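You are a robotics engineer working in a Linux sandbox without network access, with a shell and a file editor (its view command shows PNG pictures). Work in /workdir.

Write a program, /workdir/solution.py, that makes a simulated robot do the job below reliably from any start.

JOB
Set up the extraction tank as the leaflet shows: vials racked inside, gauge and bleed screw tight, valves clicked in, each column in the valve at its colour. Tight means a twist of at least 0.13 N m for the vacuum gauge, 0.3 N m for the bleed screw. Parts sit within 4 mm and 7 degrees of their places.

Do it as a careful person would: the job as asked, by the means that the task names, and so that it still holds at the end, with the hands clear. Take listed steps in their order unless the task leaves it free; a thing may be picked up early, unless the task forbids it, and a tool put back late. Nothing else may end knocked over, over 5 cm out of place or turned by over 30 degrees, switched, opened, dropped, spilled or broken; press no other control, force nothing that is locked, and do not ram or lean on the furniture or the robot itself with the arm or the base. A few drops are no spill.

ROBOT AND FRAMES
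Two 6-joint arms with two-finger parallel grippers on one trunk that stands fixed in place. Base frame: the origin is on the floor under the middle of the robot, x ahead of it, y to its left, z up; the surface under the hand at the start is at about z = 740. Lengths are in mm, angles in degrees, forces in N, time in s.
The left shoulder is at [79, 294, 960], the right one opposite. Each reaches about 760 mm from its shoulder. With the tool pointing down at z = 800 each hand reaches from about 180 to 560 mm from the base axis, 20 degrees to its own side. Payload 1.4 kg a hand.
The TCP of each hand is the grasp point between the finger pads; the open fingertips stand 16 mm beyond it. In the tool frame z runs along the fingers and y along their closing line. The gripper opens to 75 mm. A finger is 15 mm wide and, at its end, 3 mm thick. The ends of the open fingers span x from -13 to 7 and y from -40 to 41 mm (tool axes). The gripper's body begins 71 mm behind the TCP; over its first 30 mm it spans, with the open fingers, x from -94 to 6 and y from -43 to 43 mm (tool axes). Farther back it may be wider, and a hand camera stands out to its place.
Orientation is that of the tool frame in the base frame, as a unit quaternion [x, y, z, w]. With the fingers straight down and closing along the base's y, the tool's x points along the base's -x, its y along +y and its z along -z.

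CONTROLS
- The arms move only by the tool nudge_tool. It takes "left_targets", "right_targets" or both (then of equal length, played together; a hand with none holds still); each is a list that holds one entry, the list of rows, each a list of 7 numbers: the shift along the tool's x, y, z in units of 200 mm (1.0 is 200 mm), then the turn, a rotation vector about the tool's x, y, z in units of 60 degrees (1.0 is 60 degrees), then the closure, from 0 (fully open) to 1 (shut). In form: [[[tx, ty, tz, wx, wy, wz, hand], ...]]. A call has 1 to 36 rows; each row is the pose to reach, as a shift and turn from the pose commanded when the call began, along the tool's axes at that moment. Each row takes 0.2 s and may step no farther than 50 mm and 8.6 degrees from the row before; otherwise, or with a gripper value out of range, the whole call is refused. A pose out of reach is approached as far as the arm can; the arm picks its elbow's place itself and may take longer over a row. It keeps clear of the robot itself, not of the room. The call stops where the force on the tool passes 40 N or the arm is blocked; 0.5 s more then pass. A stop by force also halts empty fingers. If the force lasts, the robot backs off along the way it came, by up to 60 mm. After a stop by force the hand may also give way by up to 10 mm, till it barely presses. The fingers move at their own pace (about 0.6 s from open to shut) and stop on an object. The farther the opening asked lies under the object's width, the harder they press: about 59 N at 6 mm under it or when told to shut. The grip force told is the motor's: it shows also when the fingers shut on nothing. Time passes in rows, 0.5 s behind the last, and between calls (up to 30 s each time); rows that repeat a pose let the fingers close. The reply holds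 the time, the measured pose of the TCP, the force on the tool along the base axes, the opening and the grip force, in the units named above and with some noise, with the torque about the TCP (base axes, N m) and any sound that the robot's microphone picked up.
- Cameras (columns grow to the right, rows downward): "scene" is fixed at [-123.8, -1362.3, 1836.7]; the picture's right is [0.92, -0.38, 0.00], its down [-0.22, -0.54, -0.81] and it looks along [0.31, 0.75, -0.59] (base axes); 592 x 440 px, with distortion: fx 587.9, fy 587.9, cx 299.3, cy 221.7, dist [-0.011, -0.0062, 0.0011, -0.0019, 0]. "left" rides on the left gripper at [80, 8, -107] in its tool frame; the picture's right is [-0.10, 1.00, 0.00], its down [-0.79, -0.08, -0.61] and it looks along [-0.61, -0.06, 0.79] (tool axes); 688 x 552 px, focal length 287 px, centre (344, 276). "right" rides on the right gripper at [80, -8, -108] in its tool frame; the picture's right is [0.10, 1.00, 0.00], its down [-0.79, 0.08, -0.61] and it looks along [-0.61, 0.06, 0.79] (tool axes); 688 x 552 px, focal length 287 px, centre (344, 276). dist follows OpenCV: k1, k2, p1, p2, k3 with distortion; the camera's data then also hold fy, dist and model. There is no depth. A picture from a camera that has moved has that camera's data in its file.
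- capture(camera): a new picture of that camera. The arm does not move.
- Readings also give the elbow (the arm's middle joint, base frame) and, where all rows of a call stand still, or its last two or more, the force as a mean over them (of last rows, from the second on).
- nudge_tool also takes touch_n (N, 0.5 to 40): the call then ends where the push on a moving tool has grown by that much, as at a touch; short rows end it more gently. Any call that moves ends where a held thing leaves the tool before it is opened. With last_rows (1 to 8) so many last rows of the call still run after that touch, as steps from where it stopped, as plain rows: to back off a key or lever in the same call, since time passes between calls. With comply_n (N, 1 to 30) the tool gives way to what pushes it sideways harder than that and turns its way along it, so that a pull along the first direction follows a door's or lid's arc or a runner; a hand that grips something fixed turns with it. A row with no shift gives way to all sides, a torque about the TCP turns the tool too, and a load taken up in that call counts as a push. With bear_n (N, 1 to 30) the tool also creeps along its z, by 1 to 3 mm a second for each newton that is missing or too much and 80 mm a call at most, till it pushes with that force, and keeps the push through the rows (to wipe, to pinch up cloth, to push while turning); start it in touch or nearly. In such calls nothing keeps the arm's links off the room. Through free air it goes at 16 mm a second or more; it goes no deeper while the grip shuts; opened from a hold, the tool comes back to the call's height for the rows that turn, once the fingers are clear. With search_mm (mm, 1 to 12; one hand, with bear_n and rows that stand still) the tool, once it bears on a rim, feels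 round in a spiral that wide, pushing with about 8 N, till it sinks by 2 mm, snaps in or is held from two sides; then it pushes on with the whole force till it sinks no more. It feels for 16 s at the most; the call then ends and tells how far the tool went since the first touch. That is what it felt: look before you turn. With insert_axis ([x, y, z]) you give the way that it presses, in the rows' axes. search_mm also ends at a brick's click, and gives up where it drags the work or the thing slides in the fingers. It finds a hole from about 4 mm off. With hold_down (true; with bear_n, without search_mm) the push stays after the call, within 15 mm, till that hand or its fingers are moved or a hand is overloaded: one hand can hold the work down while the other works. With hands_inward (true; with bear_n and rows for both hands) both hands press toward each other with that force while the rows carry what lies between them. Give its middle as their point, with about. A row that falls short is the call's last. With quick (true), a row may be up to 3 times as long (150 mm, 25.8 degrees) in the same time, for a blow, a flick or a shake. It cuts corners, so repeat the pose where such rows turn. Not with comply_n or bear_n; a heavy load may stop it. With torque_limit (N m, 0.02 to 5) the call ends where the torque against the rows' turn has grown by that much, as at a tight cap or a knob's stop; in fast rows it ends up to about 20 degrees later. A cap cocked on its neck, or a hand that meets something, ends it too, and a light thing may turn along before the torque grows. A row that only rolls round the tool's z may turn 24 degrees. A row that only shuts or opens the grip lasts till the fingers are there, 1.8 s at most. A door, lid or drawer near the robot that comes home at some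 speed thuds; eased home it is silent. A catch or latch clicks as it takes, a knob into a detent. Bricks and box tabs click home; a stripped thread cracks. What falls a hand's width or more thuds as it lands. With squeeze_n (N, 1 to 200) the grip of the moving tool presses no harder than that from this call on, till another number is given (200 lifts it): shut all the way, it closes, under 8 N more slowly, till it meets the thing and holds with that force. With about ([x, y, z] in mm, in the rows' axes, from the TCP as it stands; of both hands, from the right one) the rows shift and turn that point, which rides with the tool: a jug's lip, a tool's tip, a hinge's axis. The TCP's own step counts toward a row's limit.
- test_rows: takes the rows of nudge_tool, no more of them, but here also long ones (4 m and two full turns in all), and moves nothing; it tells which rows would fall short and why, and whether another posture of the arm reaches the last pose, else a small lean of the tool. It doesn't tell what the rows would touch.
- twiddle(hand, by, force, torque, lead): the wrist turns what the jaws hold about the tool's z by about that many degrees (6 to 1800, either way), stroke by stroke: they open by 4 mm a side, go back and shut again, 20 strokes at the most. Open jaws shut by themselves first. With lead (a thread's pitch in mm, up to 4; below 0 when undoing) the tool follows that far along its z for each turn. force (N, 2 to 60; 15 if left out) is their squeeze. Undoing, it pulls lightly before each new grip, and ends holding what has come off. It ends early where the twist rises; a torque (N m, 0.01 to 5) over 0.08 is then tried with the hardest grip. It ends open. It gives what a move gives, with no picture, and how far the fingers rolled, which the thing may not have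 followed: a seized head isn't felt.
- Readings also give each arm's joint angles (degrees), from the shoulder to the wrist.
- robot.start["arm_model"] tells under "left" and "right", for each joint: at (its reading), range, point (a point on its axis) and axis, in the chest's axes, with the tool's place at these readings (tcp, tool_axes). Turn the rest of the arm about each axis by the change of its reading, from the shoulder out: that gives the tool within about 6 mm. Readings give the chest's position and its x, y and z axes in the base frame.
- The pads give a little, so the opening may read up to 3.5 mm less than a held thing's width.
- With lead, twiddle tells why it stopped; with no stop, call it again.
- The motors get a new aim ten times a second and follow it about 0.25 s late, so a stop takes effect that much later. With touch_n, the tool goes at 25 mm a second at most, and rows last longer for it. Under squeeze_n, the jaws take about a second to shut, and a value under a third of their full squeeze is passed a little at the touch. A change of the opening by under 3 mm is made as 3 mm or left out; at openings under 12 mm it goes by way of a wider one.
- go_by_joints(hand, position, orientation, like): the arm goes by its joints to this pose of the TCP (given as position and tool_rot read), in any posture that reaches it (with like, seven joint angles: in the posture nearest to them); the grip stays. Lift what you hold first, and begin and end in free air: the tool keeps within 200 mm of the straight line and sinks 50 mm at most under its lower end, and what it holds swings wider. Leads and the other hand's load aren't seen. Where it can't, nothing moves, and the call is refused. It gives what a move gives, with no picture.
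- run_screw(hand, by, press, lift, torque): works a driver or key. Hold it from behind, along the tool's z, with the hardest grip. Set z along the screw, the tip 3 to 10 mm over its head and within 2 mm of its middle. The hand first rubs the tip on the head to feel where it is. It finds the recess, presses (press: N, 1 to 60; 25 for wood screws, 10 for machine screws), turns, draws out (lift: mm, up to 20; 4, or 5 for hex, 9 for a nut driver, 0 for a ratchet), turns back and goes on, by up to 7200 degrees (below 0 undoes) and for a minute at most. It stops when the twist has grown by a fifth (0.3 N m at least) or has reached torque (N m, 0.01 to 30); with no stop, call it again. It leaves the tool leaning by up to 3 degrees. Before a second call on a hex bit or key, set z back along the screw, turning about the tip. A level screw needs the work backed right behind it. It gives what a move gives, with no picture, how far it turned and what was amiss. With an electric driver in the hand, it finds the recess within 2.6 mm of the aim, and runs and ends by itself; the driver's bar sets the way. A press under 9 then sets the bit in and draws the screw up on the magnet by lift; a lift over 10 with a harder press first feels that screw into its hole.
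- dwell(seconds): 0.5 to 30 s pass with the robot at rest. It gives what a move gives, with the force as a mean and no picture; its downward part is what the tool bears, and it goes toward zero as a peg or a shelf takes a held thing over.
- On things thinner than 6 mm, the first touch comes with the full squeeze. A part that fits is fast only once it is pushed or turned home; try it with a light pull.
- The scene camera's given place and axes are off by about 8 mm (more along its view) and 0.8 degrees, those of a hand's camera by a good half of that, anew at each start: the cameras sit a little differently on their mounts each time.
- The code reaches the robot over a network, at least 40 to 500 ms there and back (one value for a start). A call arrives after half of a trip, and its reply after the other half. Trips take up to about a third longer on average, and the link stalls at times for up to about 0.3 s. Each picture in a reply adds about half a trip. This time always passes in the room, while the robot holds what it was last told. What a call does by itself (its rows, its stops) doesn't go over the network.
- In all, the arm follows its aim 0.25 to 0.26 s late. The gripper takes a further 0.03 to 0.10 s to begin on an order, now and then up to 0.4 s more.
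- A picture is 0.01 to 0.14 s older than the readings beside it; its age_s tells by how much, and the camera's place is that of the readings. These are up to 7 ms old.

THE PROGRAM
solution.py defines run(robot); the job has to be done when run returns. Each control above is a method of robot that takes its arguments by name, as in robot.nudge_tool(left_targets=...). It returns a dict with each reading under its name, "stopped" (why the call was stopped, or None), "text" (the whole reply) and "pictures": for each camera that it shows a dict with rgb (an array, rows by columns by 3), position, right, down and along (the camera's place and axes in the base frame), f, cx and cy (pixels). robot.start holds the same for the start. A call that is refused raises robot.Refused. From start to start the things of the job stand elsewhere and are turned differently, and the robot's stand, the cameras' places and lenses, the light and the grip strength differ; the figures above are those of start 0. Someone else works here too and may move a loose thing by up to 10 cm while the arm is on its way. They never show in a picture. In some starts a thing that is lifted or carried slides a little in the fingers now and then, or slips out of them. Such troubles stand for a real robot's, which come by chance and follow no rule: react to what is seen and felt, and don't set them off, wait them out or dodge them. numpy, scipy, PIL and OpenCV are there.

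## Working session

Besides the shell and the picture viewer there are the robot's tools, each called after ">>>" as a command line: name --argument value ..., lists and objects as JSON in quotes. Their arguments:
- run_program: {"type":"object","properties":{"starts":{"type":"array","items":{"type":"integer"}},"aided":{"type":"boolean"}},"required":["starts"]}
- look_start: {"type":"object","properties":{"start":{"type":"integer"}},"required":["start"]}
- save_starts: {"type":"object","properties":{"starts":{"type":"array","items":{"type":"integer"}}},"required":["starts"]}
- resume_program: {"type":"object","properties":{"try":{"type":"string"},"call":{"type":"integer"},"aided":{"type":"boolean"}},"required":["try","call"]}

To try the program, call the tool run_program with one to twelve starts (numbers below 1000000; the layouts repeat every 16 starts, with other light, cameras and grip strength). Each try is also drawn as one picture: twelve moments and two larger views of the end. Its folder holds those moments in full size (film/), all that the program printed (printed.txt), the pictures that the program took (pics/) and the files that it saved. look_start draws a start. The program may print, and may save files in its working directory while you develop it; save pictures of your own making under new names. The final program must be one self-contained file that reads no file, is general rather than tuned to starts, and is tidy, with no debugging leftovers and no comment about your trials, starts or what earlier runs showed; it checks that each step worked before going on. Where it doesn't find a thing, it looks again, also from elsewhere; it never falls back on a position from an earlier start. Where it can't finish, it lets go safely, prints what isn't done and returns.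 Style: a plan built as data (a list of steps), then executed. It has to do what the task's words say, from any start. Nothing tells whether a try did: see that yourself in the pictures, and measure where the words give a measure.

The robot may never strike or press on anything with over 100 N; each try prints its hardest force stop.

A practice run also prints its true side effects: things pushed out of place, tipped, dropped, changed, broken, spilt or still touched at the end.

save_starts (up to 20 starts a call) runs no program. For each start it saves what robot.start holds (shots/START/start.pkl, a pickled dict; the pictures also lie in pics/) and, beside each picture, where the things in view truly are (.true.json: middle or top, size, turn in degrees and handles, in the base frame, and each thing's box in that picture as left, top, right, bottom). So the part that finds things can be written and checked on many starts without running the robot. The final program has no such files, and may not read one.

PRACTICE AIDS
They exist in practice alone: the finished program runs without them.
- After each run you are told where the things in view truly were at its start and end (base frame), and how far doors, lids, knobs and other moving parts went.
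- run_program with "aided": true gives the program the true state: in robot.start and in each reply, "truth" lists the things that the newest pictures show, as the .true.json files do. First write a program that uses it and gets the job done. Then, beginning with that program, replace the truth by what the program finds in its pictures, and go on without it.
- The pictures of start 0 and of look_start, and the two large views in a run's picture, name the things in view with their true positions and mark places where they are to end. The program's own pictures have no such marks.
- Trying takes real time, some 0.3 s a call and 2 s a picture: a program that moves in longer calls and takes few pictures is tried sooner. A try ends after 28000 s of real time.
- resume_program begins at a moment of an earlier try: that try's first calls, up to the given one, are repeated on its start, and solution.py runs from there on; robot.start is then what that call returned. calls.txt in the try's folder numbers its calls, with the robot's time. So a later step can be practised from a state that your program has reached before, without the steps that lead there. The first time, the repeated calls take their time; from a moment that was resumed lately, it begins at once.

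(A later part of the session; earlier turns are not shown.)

View /workdir/v/a.png

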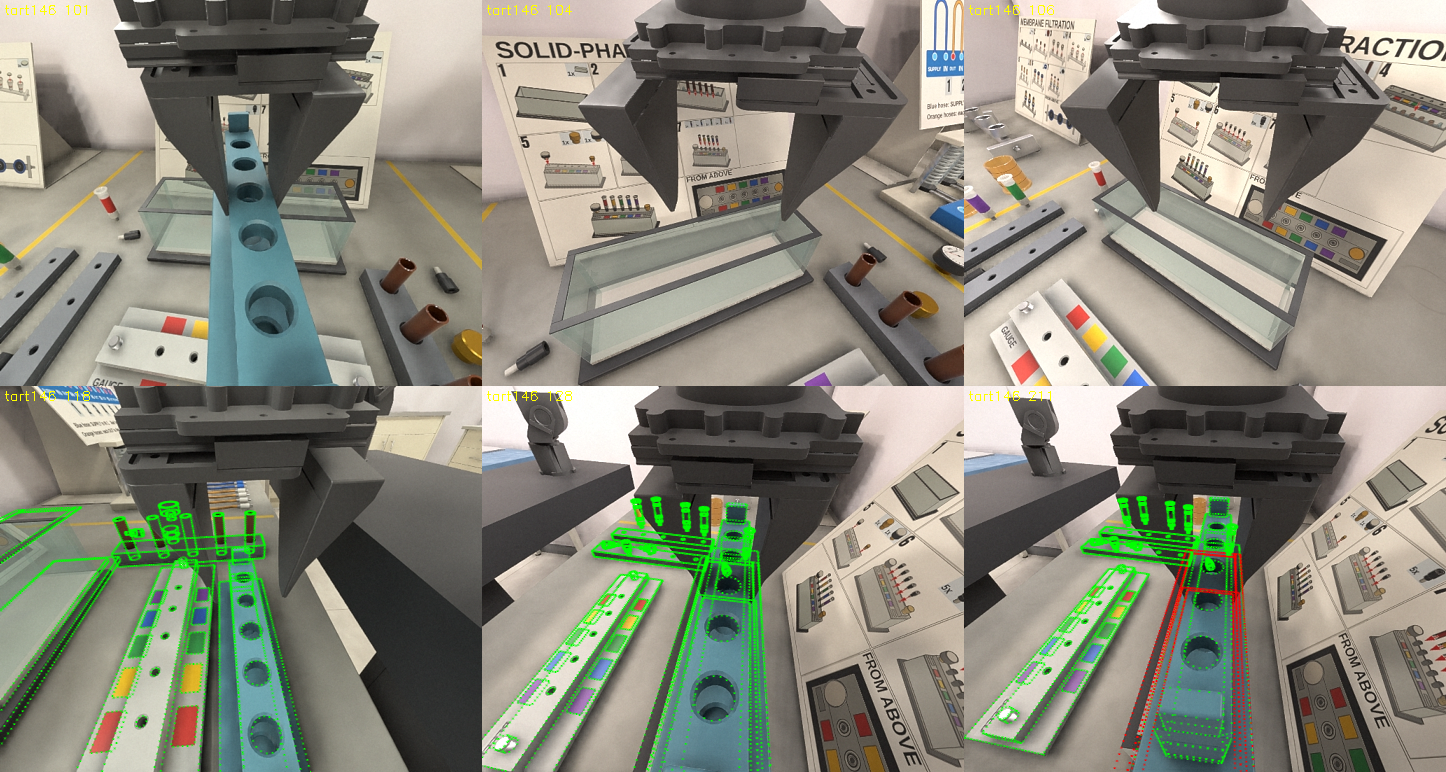

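```bash
cd /workdir; ls; wc -l src/*.py; diff -r src src_v22 && echo same
```

```text
dev
old
pics
runs
shots
solution.py
src
src_ctx3
src_v10
src_v12
src_v13
src_v14
src_v15
src_v18
src_v19
src_v20
src_v21
src_v22
start0
v
   340 src/a_motion.py
   188 src/b_shapes.py
   522 src/c_sight.py
   283 src/d_search.py
   195 src/e_room.py
   434 src/f_eyes.py
   238 src/g_grips.py
   568 src/h_hands.py
   196 src/i_job.py
  2964 total
same
```

```bash
cd /workdir; cat src/i_job.py
```

```text
# ---------------------------------------------------------------- the job

HANDY = 400                                       # where the tank is best worked on, ahead of the robot
NEAREST = 222                                     # any nearer, and the robot's body hinders the hands at the rack or the lid


class Job:
    """The steps of the leaflet. Each one looks at what is done already, so it can be run again."""

    def __init__(self, robot):
        self.body = Body(robot)
        self.belief = Belief(self.body, robot.start["pictures"])
        self.arms = Arms(self.body, self.belief)
        self.eyes = Eyes(self.body, self.belief, self.arms)
        self.hands = Hands(self.body, self.belief, self.arms, self.eyes)
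        self.parts = self.eyes.parts
        self.tank, self.rack, self.lid = (self.parts[kind][0] for kind in ("tank", "rack", "lid"))

    def survey(self):
        if self.belief.edge is None:
            self.eyes.survey()
        for thing in (self.tank, self.rack):
            self.eyes.review(thing)

    def berth(self, thing, wanted, sliding, stuck):
        """The frame nearest to a wanted x that a long thing can take, and the small parts that are in its way."""
        start, others = thing.pose(), [other for other in self.belief.known() if other.parent is None and other is not thing]
        outline = Shape(brick(thing.shape.half[0], thing.shape.half[1], (-10, 200), "black"))
        clouds = [apply(other.pose(), other.shape.cloud) for other in others]
        fixed = np.array([other.big or other in stuck for other in others])
        R = spin(90 * np.sign(start[1, 0]))
        best = abs(start[0, 3] - wanted) - 8, start, []
        for aside in range(-40, 41, 5):
            for x in np.linspace(wanted, start[0, 3], int(abs(start[0, 3] - wanted) / 3) + 1):
                if abs(x - wanted) > best[0]:
                    break
                goal = frame([x, start[1, 3] + aside, BENCH], R)
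                way = [inverse(blend(start, goal, s)) for s in (np.linspace(0.3, 1, 4) if sliding else [1])]
                touched = np.array([min(outline.distance(apply(T, cloud)).min() for T in way) for cloud in clouds]) < 6 + 2 * sliding
                if not (touched & fixed).any():
                    cost = abs(x - wanted) + 0.15 * abs(aside) + 15 * touched.sum()
                    if cost < best[0]:
                        best = cost, goal, [other for other, hit in zip(others, touched) if hit]
                    break
        return best[1:]

    def lane(self, places):
        return np.abs(places[:, 1] - self.tank.middle()[1]) < 200

    def draw_tank(self, farthest):
        """Makes room in front of the tank and slides it toward the robot; the foremost part gives way only for a farthest x."""
        self.eyes.review(self.tank)
        row = [thing for thing in (self.rack, self.lid) if thing.parent is None and thing.middle()[0] < self.tank.middle()[0]]
        row = sorted(row, key=lambda thing: thing.middle()[0]) + [self.tank]
        gaps = [a.shape.half[1] + b.shape.half[1] + 10 for a, b in zip(row, row[1:])]
        wanted = np.clip(row[0].middle()[0] + sum(gaps) if gaps else HANDY, HANDY, farthest)
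        if self.tank.pose()[0, 3] < wanted + 20:
            return
        stuck = []
        for k, thing in enumerate(row):
            for _ in range(7):
                self.eyes.review(thing)
                now, front = thing.pose()[0, 3], self.belief.edge + 0.55 * thing.shape.half[1]
                goal, in_the_way = self.berth(thing, max(min(now, wanted - sum(gaps[k:])), front, NEAREST), thing is self.tank, stuck)
                if abs(now - goal[0, 3]) < 10:
                    break
                if in_the_way:
                    stuck += [other for other in in_the_way
                              if not (self.lane(other.middle()[None])[0] and self.hands.put_aside(other, self.lane, self.port(0)))]
                elif thing is self.tank:
                    self.hands.draw(thing, goal)
                else:
                    self.hands.move(thing, Seat(None, goal, 8))

    def in_tank(self, thing, height, depth, slack):
        """Sees to it that the rack or the lid is in the tank, whichever way round it lies now."""
        self.eyes.review(thing)
        flipped = thing.pose()[:3, 0] @ self.tank.pose()[:3, 0] < 0
        self.hands.bring(thing, Seat(self.tank, frame([0, 0, height], spin(180 * flipped)), depth, slack))

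    def from_left(self, k):
        """The number of the port that is the kth from the robot's left."""
        return k if self.lid.pose()[1, 0] < 0 else len(SLOTS) - 1 - k

    def port(self, k):
        return Seat(self.lid, frame([SLOTS[self.from_left(k)], 0, 15.6]), 10, 8.8, "snap")

    def bring_one(self, kind, seat):
        """Sees to it that one of several like things is in a seat, taking the handiest that can be got."""
        def bother(thing):
            if thing.lost:
                return np.inf
            if thing.fast or thing.parent is seat.host:
                return 0
            return thing.middle()[0] + 300 * (thing.pose()[2, 2] < 0.9) + 100 * len(thing.failed)

        free = [thing for thing in self.parts[kind] if thing.goal is None or gap(thing.goal.frame, seat.frame)[0] < 1]
        for thing in free:
            thing.goal = None
        *first, last = sorted(free, key=bother)[:2]
        for thing in first:
            try:
                return self.hands.bring(thing, seat)
            except Trouble as trouble:
                if thing.parent is seat.host:
                    raise
                print("Taking another %s, since %s." % (kind, trouble))
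                thing.goal = None
                self.hands.recover()
        self.hands.bring(last, seat)

    def set_rack(self):
        self.in_tank(self.rack, 13.5, 80, 5.5)

    def rack_vial(self, k):
        self.bring_one("vial", Seat(self.rack, frame([SLOTS[k], 0, 5]), 46.7, 4))

    def set_lid(self):
        self.in_tank(self.lid, 88.5, 6, 3.3)

    def screw_on(self, kind, x, slack):
        thing, seat = self.parts[kind][0], Seat(self.lid, frame([x, 0, 26]), 11, slack, "thread")
        self.set_lid()
        self.hands.bring(thing, seat)
        self.hands.tighten(thing, seat)

    def click_valve(self, k):
        self.set_lid()
        self.bring_one("valve", self.port(k))

    def set_column(self, k):
        """The row is filled from its far end, so that no column is carried over another or hidden by it."""
        self.set_lid()
        k = self.from_left(len(SLOTS) - 1 - k)
        self.hands.bring(self.parts[COLOURS[k]][0], Seat(self.lid, frame([SLOTS[k], 0, 38.6]), 9, 4.5))

    def inspect(self, *kinds):
        """Looks the tank over from several sides, and puts right what isn't in its place."""
        for _ in range(3):
            place = apply(self.tank.pose(), 100 * UP)
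            views = self.eyes.circle(self.eyes.nearest_hand(place), self.tank, place)
            sights = self.eyes.sights(views)
            amiss = [thing for kind in kinds for thing in self.parts[kind]
                     if not (is_seated(thing, thing.goal) and is_shown(thing, sights)) or self.eyes.slide(views, thing)]
            for thing in amiss:
                self.eyes.relocate(thing)
            amiss = [thing for thing in amiss if not is_seated(thing, thing.goal)]
            if not amiss:
                return
            for thing in amiss:
                self.hands.bring(thing, thing.goal)
        raise Trouble("the %s doesn't stay in its place" % amiss[0].name)

    def stand_clear(self):
        self.hands.recover()
        for hand in self.belief.hands.values():
            self.arms.park(hand)


PLAN = [
    ("finding the parts", Job.survey),
    ("drawing the tank within reach", Job.draw_tank, 470),
    ("the rack in the tank", Job.set_rack),
    ("drawing the tank nearer", Job.draw_tank, HANDY),
    *[("vial %d in the rack" % (k + 1), Job.rack_vial, k) for k in range(5)],
    ("checking the vials", Job.inspect, "rack", "vial"),
    ("the lid on the tank", Job.set_lid),
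    ("the vacuum gauge screwed tight", Job.screw_on, "gauge", -STUD, 7),
    ("the bleed screw screwed tight", Job.screw_on, "screw", STUD, 11),
    *[("valve %d clicked in" % (k + 1), Job.click_valve, k) for k in range(5)],
    *[("column %d in its valve" % (k + 1), Job.set_column, k) for k in range(5)],
    ("checking the lid and the columns", Job.inspect, "lid", *COLOURS),
]


def perform(job, words, action, *arguments):
    """Runs a step, up to three times, whatever goes wrong in it; says whether it has worked."""
    for _ in range(3):
        try:
            job.hands.recover()
            action(job, *arguments)
            return True
        except Exception as trouble:
            print("Trouble with %s: %s." % (words, trouble))
    return False


def run(robot):
    job = Job(robot)
    done = next((k for k, step in enumerate(PLAN) if not perform(job, *step)), len(PLAN))
    perform(job, "standing clear", Job.stand_clear)
    if done < len(PLAN):
        print("Not done: %s." % "; ".join(step[0] for step in PLAN[done:]))
    else:
        print("The tank is set up.")
```

```bash
cd /workdir; cat src/h_hands.py
```

```text
# ---------------------------------------------------------------- picking and placing

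PATIENCE = 4000                                   # seconds after which no further move is begun
FULL_SQUEEZE = 200
SQUEEZE = {"vial": 30, **dict.fromkeys(COLOURS, 30)}
PUSHES = (12, 18, 24, 30, 36)
# Where to try a seat, ahead of its middle and beside it, one try after the other.
PROBES = [(0, 0), (0, 0), (0, 0), (1, 0), (-1, 0), (0, 1), (0, -1)]
NUDGES = [(0, 0, 0), (1.5, 0, 0), (-1.5, 1.5, 0), (-1.5, -1.5, 0), (1.5, -1.5, 0)]      # to free a thing that binds in a hole
STEADY = 6.5                                      # a valve that rests no higher than this over its seat stands by itself

# torque is what to tighten to, with room to spare; drag is what shows that the thread has taken.
Thread = namedtuple("Thread", "torque squeeze drag")
THREADS = {"gauge": Thread(0.25, 30, 0.0), "screw": Thread(0.45, FULL_SQUEEZE, 0.11)}
LEAD = 1.5                                        # mm a turn


def downward(newtons):
    return np.array([0, 0, -newtons, 0, 0, 0.0])


def is_seated(thing, seat):
    return not thing.lost and thing.parent is seat.host and is_in(thing, seat)


class Hands:
    """Takes hold of things and puts them down, looking before and after."""

    def __init__(self, body, belief, arms, eyes):
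        self.body, self.belief, self.arms, self.eyes = body, belief, arms, eyes

    def hover(self, hand, T, rise, opening=None):
        """Goes over a frame, drawn in toward the shoulder as far as the reach demands."""
        inward = unit((hand.chain.points[0] - T[:3, 3]) * [1, 1, 0])
        for back in range(0, 80, 4):
            q = hand.solve(shifted(T, rise * UP + back * inward))
            if q is not None:
                return self.arms.travel(hand, q, opening)
        raise Trouble("the %s hand can't reach that far" % hand.name)

    def confirm(self, hand, thing):
        """Looks whether a thing is where it is believed to be, and finds it if it isn't."""
        before = thing.middle()
        if self.eyes.look(hand, thing).get(thing, 1) > (0.6 if thing.kind in COLOURS and thing.parent else 0.45):
            return norm(thing.middle() - before) < 7
        back = hand.q
        self.eyes.relocate(thing, hand)
        if norm(thing.middle() - before) > 4:
            return False
        self.arms.park(self.belief.other(hand))
        self.arms.travel(hand, back)
        return True

    def stance(self, hand, thing, grip, seat=None, near=None):
        """The best way to stand at a thing or at its seat; a little tighter than planned will do."""
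        T, rise = (thing.pose(), lift_of(thing)) if seat is None else (seat_frame(seat), seat.depth + HOVER)
        room = Room(self.belief, hand, [thing], alone=True)
        for tight, higher in ((0, rise), (-3.5, rise - 8)):
            stance = Stances(room, thing, T, higher, seat is None, tight).best(grip, near)
            if stance.frame is not None:
                return stance
        raise Trouble("there is no room for the hand at the %s" % thing.name)

    def straddle(self, hand, thing, grip):
        """Brings the open fingers round a thing; gives their stance, or None if it has been moved."""
        self.arms.park(self.belief.other(hand))
        stance = self.stance(hand, thing, grip)
        over = apply(thing.pose(), thing.shape.extremes)[:, 2].max() + 30 - stance.frame[2, 3]
        self.hover(hand, stance.frame, over + 16, stance.opening)
        if not self.confirm(hand, thing):
            return None
        stance = self.stance(hand, thing, grip, near=hand.q)
        if gap(hand.pose(), stance.frame)[1] > 20:
            self.hover(hand, stance.frame, over + 16)
        hand.drive.closure = 1 - stance.opening / FULL_OPENING
        above, side = shifted(stance.frame, (over - 6) * UP), stance.frame[:3, 1]
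        slack = min((stance.opening - grip.width) / 2, 9)
        for attempt in range(4):
            self.arms.follow(hand, self.arms.straight(hand, above))
            stopped, error = self.body.stop, (hand.pose() - above)[:3, 3]
            if abs(error @ side) < 0.3 * slack + 0.3 * attempt and norm(error) < 6:
                break
            self.arms.rise(hand, 14)
            if stopped or attempt and error[2] > 10:
                self.belief.snags.append(stance.frame)
                raise Trouble("the hand is held up over the %s" % thing.name)
        for attempt in range(5):
            self.arms.follow(hand, self.arms.straight(hand, stance.frame, 8), slop=6)
            error = (hand.pose() - stance.frame)[:3, 3]
            beyond = hand.solve(shifted(stance.frame, -0.7 * error))
            if error[2] > 2 + 0.5 * attempt and beyond is not None and not self.body.stop:
                self.arms.follow(hand, [beyond], slop=0)                 # a joint may have stuck short of its aim
            stopped, error = self.body.stop, (hand.pose() - stance.frame)[:3, 3]
            if (abs(error @ side) < 0.4 * slack + 1 + 0.5 * attempt and abs(error @ cross(UP, side)) < 2.2 + 0.6 * attempt
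                    and -3.5 - 0.5 * attempt < error[2] < 2 + 0.5 * attempt):
                return stance
            self.arms.follow(hand, self.arms.straight(hand, above))
            if stopped or attempt and error[2] > 6:
                self.belief.snags.append(stance.frame)
                break
        raise Trouble("the fingers don't get round the %s" % thing.name)

    def shut(self, hand, grip, squeeze):
        self.arms.open(hand, 0, squeeze_n=squeeze)
        if self.body.stop:
            self.arms.open(hand, 0)
        return grip.width - 5 < hand.opening < grip.width + 5.5

    def grasp(self, hand, thing, grip):
        """Takes hold of a thing; gives the hand's stance, or None if the thing has been moved."""
        stance = self.straddle(hand, thing, grip)
        if stance is None:
            return None
        if not self.shut(hand, grip, SQUEEZE.get(thing.kind, FULL_SQUEEZE)):
            self.let_go(hand, stance.opening, 50)
            self.eyes.relocate(thing, hand)
            raise Trouble("the fingers have missed the %s" % thing.name)
        # The pads centre the thing and turn it square to them, unless they have caught a long one by its edges.
        nominal = inverse(grip.frame)
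        seen = min((inverse(hand.pose()) @ T for T in alike(thing, thing.pose())), key=lambda T: gap(T, nominal)[1])
        slide = (apply(seen, apply(grip.frame, PADS)) - PADS) * [1, 0, 1]
        askew = thing.big and hand.opening > grip.width + 0.6
        local = twisted(nominal, np.r_[slide, turn_of(seen[:3, :3] @ nominal[:3, :3].T) * [askew, 1, askew]], np.array(PADS, float))
        hand.source = Seat(None, thing.pose(), 8)
        doubt = grip_doubt(0.8, 2) + (spread(1, 4) if askew else spread(0.2, 0.5))
        self.belief.put(thing, hand.pose() @ local, doubt, hand, apply(hand.pose(), PADS))
        hand.held, hand.gripped = thing, hand.opening
        return stance

    def let_go(self, hand, opening, rise):
        """Eases off, opens and lifts the hand."""
        self.arms.relax(hand)
        self.arms.open(hand, opening)
        self.arms.rise(hand, rise)

    def release(self, hand, seat, opening):
        thing, T = hand.held, seat_frame(seat)
        top = max(apply(place, thing.shape.extremes)[:, 2].max() for place in (T, thing.pose()))
        if seat.host is None:
            thing.sunk_to = 0.0
            T = shifted(T, (thing.middle() - apply(T, thing.shape.centre)) * [1, 1, 0])
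            self.belief.put(thing, T, resting_doubt(thing, 2.5))
        else:
            thing.sunk_to = T[2, 3] + seat.depth
            above = max(offset_from(thing, seat)[1], 0) * (seat.depth < 15)       # in a deep hole it slides to the bottom
            self.belief.put(thing, thing.pose() if thing.big else shifted(T, above * UP), seated_doubt(thing, 1.5), seat.host)
        hand.held = None
        self.let_go(hand, opening, top + 36 - hand.pose()[2, 3])

    def carry(self, hand, seat):
        """Brings what a hand holds over a seat; gives the thing's frame to be within it, and the opening to let go with."""
        thing = hand.held
        for _ in range(3):
            stance = self.stance(hand, thing, Grip(inverse(thing.local), hand.opening, 0), seat)
            final = inverse(seat_frame(seat)) @ stance.frame @ thing.local
            rim = -np.inf if seat.host is None else apply(seat.host.root().pose(), seat.host.root().shape.extremes)[:, 2].max()
            self.hover(hand, stance.frame, max(seat.depth, rim - seat_frame(seat)[2, 3] - 3) + HOVER)
            if seat.host is None or self.confirm(hand, seat.host):
                return final, stance.opening
        raise Trouble("the %s doesn't stay in its place" % seat.host.name)

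    def aim_at(self, hand, seat, final, height):
        """The tool's frame at which what it holds is at a height over a seat."""
        return shifted(seat_frame(seat) @ final @ inverse(hand.held.local), height * UP)

    def height(self, hand, seat):
        return offset_from(hand.held, seat)[1]

    def lower(self, hand, mm):
        """Goes straight down from where the hand is, till it lags; the soft joints give way to what it meets."""
        start = hand.pose()
        for down in np.linspace(0, mm, int(abs(mm) / 12.5) + 2)[1:]:
            self.arms.follow(hand, self.arms.straight(hand, shifted(start, -down * UP), 4), slop=0)
            self.arms.check_hold(hand)
            if (start - hand.pose())[2, 3] < down - 6:
                return

    def sink(self, hand, seat, final):
        """Guides a held thing down a deep seat, a little at a time, till it is near the bottom or held up.

        A long thing is kept to its place by sight; a round one finds its own way, since it binds if it is pushed sideways."""
        big, nudge = hand.held.big, (0, 0, 0)
        nudges = iter(() if big else NUDGES)
        while (height := self.height(hand, seat)) > 14:
            step = min(20 if big else 11, height - 7)
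            goal = self.aim_at(hand, seat, final, height - step) if big else shifted(hand.pose(), nudge - step * UP)
            self.arms.follow(hand, self.arms.straight(hand, goal, 6), slop=0)
            nudge = next(nudges, None) if self.height(hand, seat) > height - 0.35 * step else (0, 0, 0)
            if nudge is None:
                return
        self.lower(hand, self.height(hand, seat) + 3)

    def bear(self, hand, start, end):
        """Changes the force that a hand bears down with; says whether the arm has stood it."""
        ramp = np.r_[np.linspace(start, end, int(abs(end - start) / 4) + 2)[1:], end]
        return self.arms.follow(hand, [hand.q] * len(ramp), [downward(force) for force in ramp], slop=0)

    def press(self, hand, pushes, strain=0.93):
        """Bears down on a held thing, ever harder, till it is heard to snap in; then eases off."""
        snaps, last = self.body.snaps, 0.0
        for newtons in np.unique(np.minimum(pushes, strain * hand.chain.strength(hand.q))):
            last = newtons * self.bear(hand, last, newtons)
            if not last or self.body.snaps > snaps:
                break
        self.bear(hand, last, 0)
        self.arms.check_hold(hand)

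    def peck(self, hand, seat, final):
        """Lines a held thing up just over a seat's mouth and lowers it with a light push."""
        for attempt in range(5):
            mouth = self.aim_at(hand, seat, final, seat.depth + 4)
            high = shifted(mouth, 9 * UP)
            self.arms.follow(hand, self.arms.straight(hand, high) + self.arms.straight(hand, mouth, 4, high), slop=5)
            if offset_from(hand.held, seat)[0] < 0.7 + 0.2 * attempt + 0.8 * hand.held.big:
                break
        self.lower(hand, self.height(hand, seat) - max(seat.depth - 15, seat.slack - 7))
        if seat.depth > 15 and hand.held.big:
            self.eyes.look(hand)
        for _ in range(3):
            beside, above, _ = offset_from(hand.held, seat)
            if seat.depth > 15 and above < seat.depth - 8 and beside < 4 + 3 * hand.held.big:
                self.sink(hand, seat, final)
            above = self.height(hand, seat)
            if above > seat.slack - 3:
                self.press(hand, [5])
            if not 8 < self.height(hand, seat) < above - 4:
                break
        if seat.lock == "snap" and self.height(hand, seat) < seat.slack + 1:
            self.press(hand, PUSHES[:1])
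            if self.height(hand, seat) > STEADY - 0.4:
                self.press(hand, [16], 1.35)

    def has_entered(self, hand, seat, snaps, attempt):
        """Whether a held thing is far enough in its seat, by feel and by sight; it is made fast there if the grip allows."""
        thing, height = hand.held, self.height(hand, seat)
        enough = np.clip(seat.slack - 1.5 + 0.7 * attempt, seat.depth - 10, seat.depth - 2.8)
        if seat.lock == "snap":
            enough = STEADY + 0.2 * max(attempt, 1)
        if self.body.snaps == snaps and (height < seat.slack + 2 if seat.depth < 15 else seat.slack < height < enough):
            self.eyes.look(hand)
        beside, above, lean = offset_from(thing, seat)
        in_line = not thing.big and beside < 7 and above > -5 and lean < 15
        entered = is_in(thing, seat) and seat.lock != "snap" or in_line and above < enough
        if seat.lock == "thread":
            entered = thing.fast = self.catches(hand, seat) if THREADS[thing.kind].drag else entered
        elif seat.lock == "snap":
            if in_line and above < max(enough, seat.slack - 0.6) and self.body.snaps == snaps and tilt_of(hand.pose()) < 32:
                self.press(hand, PUSHES[1:])
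            thing.fast = self.body.snaps > snaps
        return entered or thing.fast

    def withdraw(self, hand, host, lift):
        """Lifts a held thing out of a host, if it has one; says whether it is out. A host that comes along is set down again."""
        self.arms.rise(hand, lift)
        self.arms.check_hold(hand)
        if host is None or hand.held.big or not self.eyes.has_come_along(hand, host):
            return True
        self.lower(hand, lift + 2)
        return False

    def insert(self, hand, seat):
        """Puts what a hand holds into a seat and keeps hold of it; gives the opening to let go with."""
        thing, snaps = hand.held, self.body.snaps
        final, opening = self.carry(hand, seat)
        if seat.host is None:
            self.arms.follow(hand, self.arms.straight(hand, self.aim_at(hand, seat, final, 6), 6))
            self.lower(hand, self.height(hand, seat) + 3)
            return opening
        for attempt, (ahead, beside) in enumerate(PROBES):
            if attempt in (2, 5) or attempt == 0 and seat.depth < 15 and not thing.big:
                self.eyes.side_look(hand, apply(seat_frame(seat), seat.depth * UP))
            if thing.misses > 1:
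                raise Trouble("the %s has shifted in the fingers" % thing.name)
            if gap(hand.pose(), self.aim_at(hand, seat, final, 0))[1] > 15:
< truncated lines 276-290 >
...e
        stance = self.grasp(hand, thing, grip)
        if stance is None:
            return False
        thing.sunk_to = 0.0
        if self.withdraw(hand, host, lift + 8):
            self.eyes.look(hand)
            self.release(hand, seat, self.insert(hand, seat))
        else:
            self.release(hand, thing.goal, stance.opening)
        self.confirm(hand, thing)
        return is_seated(thing, seat)

    def upright_grip(self, thing, seat, merit):
        """The hand and the grip from above that suit some work on a seated thing best."""
        planner, options = Planner(self.belief, thing, -1.0), []
        for (now, then), grip in product(zip(planner.source, planner.at(seat)), grips(thing.kind)):
            if tilt_of(grip.frame) < 46 and np.isfinite(then.best(grip).cost + now.best(grip).cost):
                cost = grip.cost + now.best(grip).cost + 3 * thing.failed.count((now.hand.name, id(grip)))
                options.append((cost - merit(now.hand, now.best(grip)), now.hand, grip))
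        if not options:
            raise Trouble("no hand gets at the %s from above" % thing.name)
        return min(options, key=lambda option: option[0])[1:]

    def click(self, hand, thing, grip, seat):
        """Takes hold of a thing that rests in its seat and presses it home; says whether it was there to be taken."""
        snaps, stance = self.body.snaps, self.grasp(hand, thing, grip)
        if stance is None:
            return False
        closing, axis = hand.pose()[:3, 1], hand.source.frame[:3, 2]
        lean = cross(unit(axis - (axis @ closing) * closing), UP)
        if norm(lean) > np.radians(4.5):
            self.arms.follow(hand, self.arms.straight(hand, twisted(hand.pose(), np.r_[0, 0, 0, 0.8 * lean], thing.pose()[:3, 3]), 4), slop=0)
        self.press(hand, PUSHES + (42,) * (len(thing.failed) > 0))
        self.release(hand, seat, stance.opening)
        thing.fast = self.body.snaps > snaps
        self.confirm(hand, thing)
        if not thing.fast:
            raise Trouble("the %s hasn't clicked in" % thing.name)
        return True

    def choose(self, thing, seat, keep_off, aside):
        """The hand, the grip and the seat of a thing's next transfer; small things that hem it in are moved first."""
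        for _ in range(3):
            for tight in (0, -2.5):
                plan = Planner(self.belief, thing, tight).plan(seat, keep_off, aside)
                if plan:
                    return plan[1:]
            near = [other for other in self.belief.known() if not other.big and other is not thing and other.parent is None]
            for other in sorted(near, key=lambda other: norm(other.middle() - thing.middle()))[:3]:
                plan = Planner(self.belief, other).plan(None, lambda places: np.linalg.norm(places - thing.middle()[:2], axis=1) < 130, True)
                if plan and norm(other.middle() - thing.middle()) < thing.shape.radius + 90:
                    self.transfer(plan[1], other, *plan[2:])
                    break
            else:
                break
        raise Trouble("no hand can bring the %s to its place" % thing.name)

    def move(self, thing, seat, keep_off=nowhere, aside=False):
        """Takes a thing one move nearer to a seat, or with aside to a stop; says whether that has gone as planned."""
        if self.body.clock > PATIENCE:
            raise Trouble("time has run out")
        clicking = not aside and seat.lock == "snap" and is_seated(thing, seat)
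        if clicking:
            hand, grip = self.upright_grip(thing, seat, lambda hand, stance: min(hand.chain.strength(hand.solve(stance.frame)), 42) / 4)
        else:
            hand, grip, seat = self.choose(thing, seat, keep_off, aside)
        try:
            return (self.click if clicking else self.transfer)(hand, thing, grip, seat)
        except Trouble as trouble:
            print("Trying again, since %s." % trouble)
            thing.failed.append((hand.name, id(grip)))
            self.recover()
            return False

    def bring(self, thing, seat):
        """Sees to it that a thing is in a seat."""
        thing.goal = seat
        for _ in range(10):
            self.eyes.review(thing)
            if thing.parent is seat.host and not thing.fast and not is_in(thing, seat):
                self.eyes.relocate(thing)
            if thing.fast or is_seated(thing, seat) and seat.lock != "snap":
                return
            self.move(thing, seat)
        raise Trouble("the %s couldn't be brought to its place" % thing.name)

    def put_aside(self, thing, keep_off, seat):
        """Gets a thing out of a zone, to where it is handy for a seat; says whether that has worked."""
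        try:
            for _ in range(3):
                self.eyes.review(thing)
                if not keep_off(thing.middle()[None, :2])[0] or self.move(thing, seat, keep_off, True):
                    return True
        except Trouble as trouble:
            print("Leaving the %s where it is, since %s." % (thing.name, trouble))
            self.recover()
        return False

    # ------------------------------------------------------------ after a mishap

    def recover(self):
        """Leaves both hands empty, with what they held put down safely."""
        for hand in self.belief.hands.values():
            if hand.held is not None:
                self.arms.relax(hand)
                try:
                    if hand.holds():
                        self.set_down(hand)
                except Trouble as trouble:
                    print("Letting go, since %s." % trouble)
            if hand.held is not None:
                self.abandon(hand)

    def set_down(self, hand):
        """Puts what a hand holds in the handiest free place; a thing that is fast stays where it is."""
        thing, stop = hand.held, hand.source
        if thing.fast:
            return self.release(hand, thing.goal, hand.opening + 14)
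        self.arms.rise(hand, 30)
        self.eyes.look(hand)
        if not thing.big:
            planner, grip = Planner(self.belief, thing), Grip(inverse(thing.local), hand.opening, 0)
            side, best = list(self.belief.hands.values()).index(hand), np.inf
            for extra, seat in planner.stops(nowhere, (90, 75, 105, 60, 120, 40, 20)):
                stances = planner.at(seat)[side]
                if extra + stances.bound(grip) < best and extra + stances.best(grip).cost < best:
                    best, stop = extra + stances.best(grip).cost, seat
        self.release(hand, stop, self.insert(hand, stop))
        self.confirm(hand, thing)

    def abandon(self, hand):
        """Lowers what a hand still holds onto whatever is under it and lets go; the thing has to be found anew."""
        thing, room = hand.held, Room(self.belief, hand, alone=True)
        if hand.holds():
            self.arms.rise(hand, -next((mm for mm in range(0, 300, 3) if room.distance(
                apply(shifted(thing.pose(), -mm * UP), thing.shape.cloud)) < 0), 0))
        hand.held = None
        self.belief.lose(thing)
        self.let_go(hand, min(hand.gripped + 16, FULL_OPENING), 40)

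    # ------------------------------------------------------------ screwing

    def sweep(self, hand, thing, T, opening):
        """The widest range of turns about an upright thing that a hand has from a frame, as its two ends in degrees."""
        room, ends = Room(self.belief, hand, [thing], alone=True), [0, 0]
        for k, step in enumerate((-5, 5)):
            while abs(ends[k]) < 220 and ends[1] - ends[0] < 300:
                S = turned(T, thing.middle(), ends[k] + step)
                q = hand.solve(S)
                if q is None or hand.leeway(q) < 5 or min(room.clearance(S, opening), room.arm_room(q, opening)) < 1:
                    break
                ends[k] += step
        return ends

    def swing(self, hand, T, centre, start, end, newtons=0.0, pace=7.0, **options):
        """Turns a hand from one angle to another about the upright through a point; says whether it got there."""
        path = [hand.solve(turned(T, centre, angle)) for angle in np.linspace(start, end, int(abs(end - start) / pace) + 2)[1:]]
        if any(q is None for q in path):
            raise Trouble("the %s hand can't turn that far" % hand.name)
        return self.arms.follow(hand, path, [downward(newtons)] * len(path), slop=0 if newtons else 5, **options)

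    def catches(self, hand, seat):
        """Whether the thread of a held thing has taken: a little turn then meets some drag."""
        thing, T, drags = hand.held, hand.pose(), []
        beside, above, _ = offset_from(thing, seat)
        if beside > 5 or above > seat.slack + 2:
            return False
        centre = thing.middle()
        angles = np.linspace(0, max(self.sweep(hand, thing, T, hand.opening)[0], -48), 5)
        for start, end in zip(angles, angles[1:]):
            self.swing(hand, T, centre, start, end, 5, 4)
            drags.append(hand.drive.torque[2])
        self.arms.check_hold(hand)
        return angles[-1] > -20 or np.mean(drags[1:]) > THREADS[thing.kind].drag

    def screw_down(self, thing, seat, torque):
        """Turns a thing stroke by stroke, till two strokes in a row have run up against a torque."""
        def merit(hand, stance):
            low, high = self.sweep(hand, thing, *stance[1:])
            return min(high - low, 220) / 50 - 10 * (high - low < 40) - abs(tilt_of(stance.frame) - 15) / 10

        hand, grip = self.upright_grip(thing, seat, merit)
        stance = self.straddle(hand, thing, grip)
        if stance is None:
            raise Trouble("the %s doesn't stay in its place" % thing.name)
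        centre, height = thing.middle(), np.clip(offset_from(thing, seat)[1], 0, seat.slack)
        low, high = self.sweep(hand, thing, shifted(stance.frame, -height * UP), stance.opening)
        angle = turns = stops = 0
        try:
            while stops < 2 and turns < seat.slack / LEAD + 2:
                T = shifted(stance.frame, -min(LEAD * turns + 1, height + 1) * UP)
                start = min(high, angle + 70) if stops else high
                self.swing(hand, T, centre, angle, start)
                if not self.shut(hand, grip, THREADS[thing.kind].squeeze):
                    raise Trouble("the fingers have missed the %s" % thing.name)
                self.bear(hand, 0, 8)
                free = self.swing(hand, T, centre, start, low, 8, 3 if stops else 7, torque_limit=torque)
                stops = 0 if free and hand.drive.torque[2] < torque else stops + 1
                halfway = (low + start) / 2
                angle = halfway + np.degrees(angle_about(UP, turned(T, centre, halfway)[:3, 1], hand.pose()[:3, 1]))
                turns += max(start - angle, 20) / 360
                self.arms.relax(hand)
                self.arms.open(hand, stance.opening)
        finally:
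            self.let_go(hand, stance.opening, 45)
            thing.local = shifted(thing.local, -min(LEAD * turns, height) * UP)
            self.belief.loosen(thing, spread([0.3, 0.3, 3], 0.3), thing.middle())
        return hand

    def tighten(self, thing, seat):
        """Screws a thing tight, and looks whether it has come all the way down."""
        for share in (1, 1.2, 1.4):
            self.eyes.relocate(thing, self.screw_down(thing, seat, share * THREADS[thing.kind].torque))
            if thing.parent is not seat.host:
                break
            if offset_from(thing, seat)[1] < 2.2:
                return
        raise Trouble("the %s doesn't get tight" % thing.name)

    # ------------------------------------------------------------ the tank

    def wall_grip(self, hand, T, pitch):
        """The tool's frame that pinches the end wall on a hand's side, for a frame of the tank."""
        left = T[:3, 0] * np.sign(T[1, 0])
        return tool(T[:3, 3] + hand.side * 126.5 * left + 83 * UP, heading(left) - 90, pitch) @ frame([8, 0, -7])

    def wall_pitches(self, *frames):
        """The hands that reach their end walls at some frames of the tank, each with the least pitch that it needs."""
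        pitches = {}
        for hand, pitch in product(self.belief.hands.values(), range(65, 10, -5)):
            postures = [hand.solve(shifted(self.wall_grip(hand, T, pitch), z * UP)) for T in frames for z in (0, 45)]
            if all(q is not None and hand.leeway(q) > 5 for q in postures):
                pitches[hand] = pitch
        return pitches

    def draw(self, tank, goal):
        """Slides the tank over the bench with both hands; a hand that alone reaches it pushes it lengthwise toward the other."""
        pitches = self.wall_pitches(tank.pose(), goal)
        hands = list(pitches)
        if not hands:
            raise Trouble("the tank is out of reach")
        if len(hands) == 1:
            goal = tank.pose() @ frame([-50 * hands[0].side * np.sign(tank.pose()[1, 0]), 0, 0])
        for hand in self.belief.hands.values():
            self.arms.park(hand)
        for hand in hands:
            self.hover(hand, self.wall_grip(hand, tank.pose(), pitches[hand]), 45, 26)
            if not self.confirm(hand, tank):
                return
        for hand in hands:
            for z in (26, 0):
                self.arms.follow(hand, self.arms.straight(hand, shifted(self.wall_grip(hand, tank.pose(), pitches[hand]), z * UP), 8))
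        for hand in hands:
            self.arms.open(hand, 0, squeeze_n=FULL_SQUEEZE)
        pull = 14.0
        for _ in range(4 * all(2 < hand.opening < 11 for hand in hands)):
            start, before = tank.pose(), [hand.pose() for hand in hands]
            if norm((goal - start)[:2, 3]) < 5:
                break
            shares = np.linspace(0, 1, int(gap(start, goal)[0] / 5) + 3)[1:]
            paths = {hand.name: [hand.solve(blend(start, goal, s) @ inverse(start) @ T) for s in shares] for hand, T in zip(hands, before)}
            if any(q is None for path in paths.values() for q in path):
                break
            wrench = np.r_[pull / len(hands) * unit((goal - start)[:3, 3]), 0, 0, 0]
            self.body.follow(paths, {name: [wrench] * len(shares) for name in paths}, slop=0)
            self.arms.sync()
            old, new = (np.array([apply(T, PADS) for T in frames]) for frames in (before, [hand.pose() for hand in hands]))
            moved = np.r_[(new - old).mean(0) * [1, 1, 0], angle_about(UP, old[-1] - old[0], new[-1] - new[0]) * UP]
            tank.local = twisted(tank.local, moved, old.mean(0))
            self.belief.loosen(tank, resting_doubt(tank, 2.5), tank.middle())
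            pull += 3
        self.body.follow({hand.name: [hand.q] * 2 for hand in hands}, slop=0)
        for hand in hands:
            self.arms.open(hand, 26)
        for hand in hands:
            self.arms.rise(hand, 45)
        for hand in hands:
            self.confirm(hand, tank)
```

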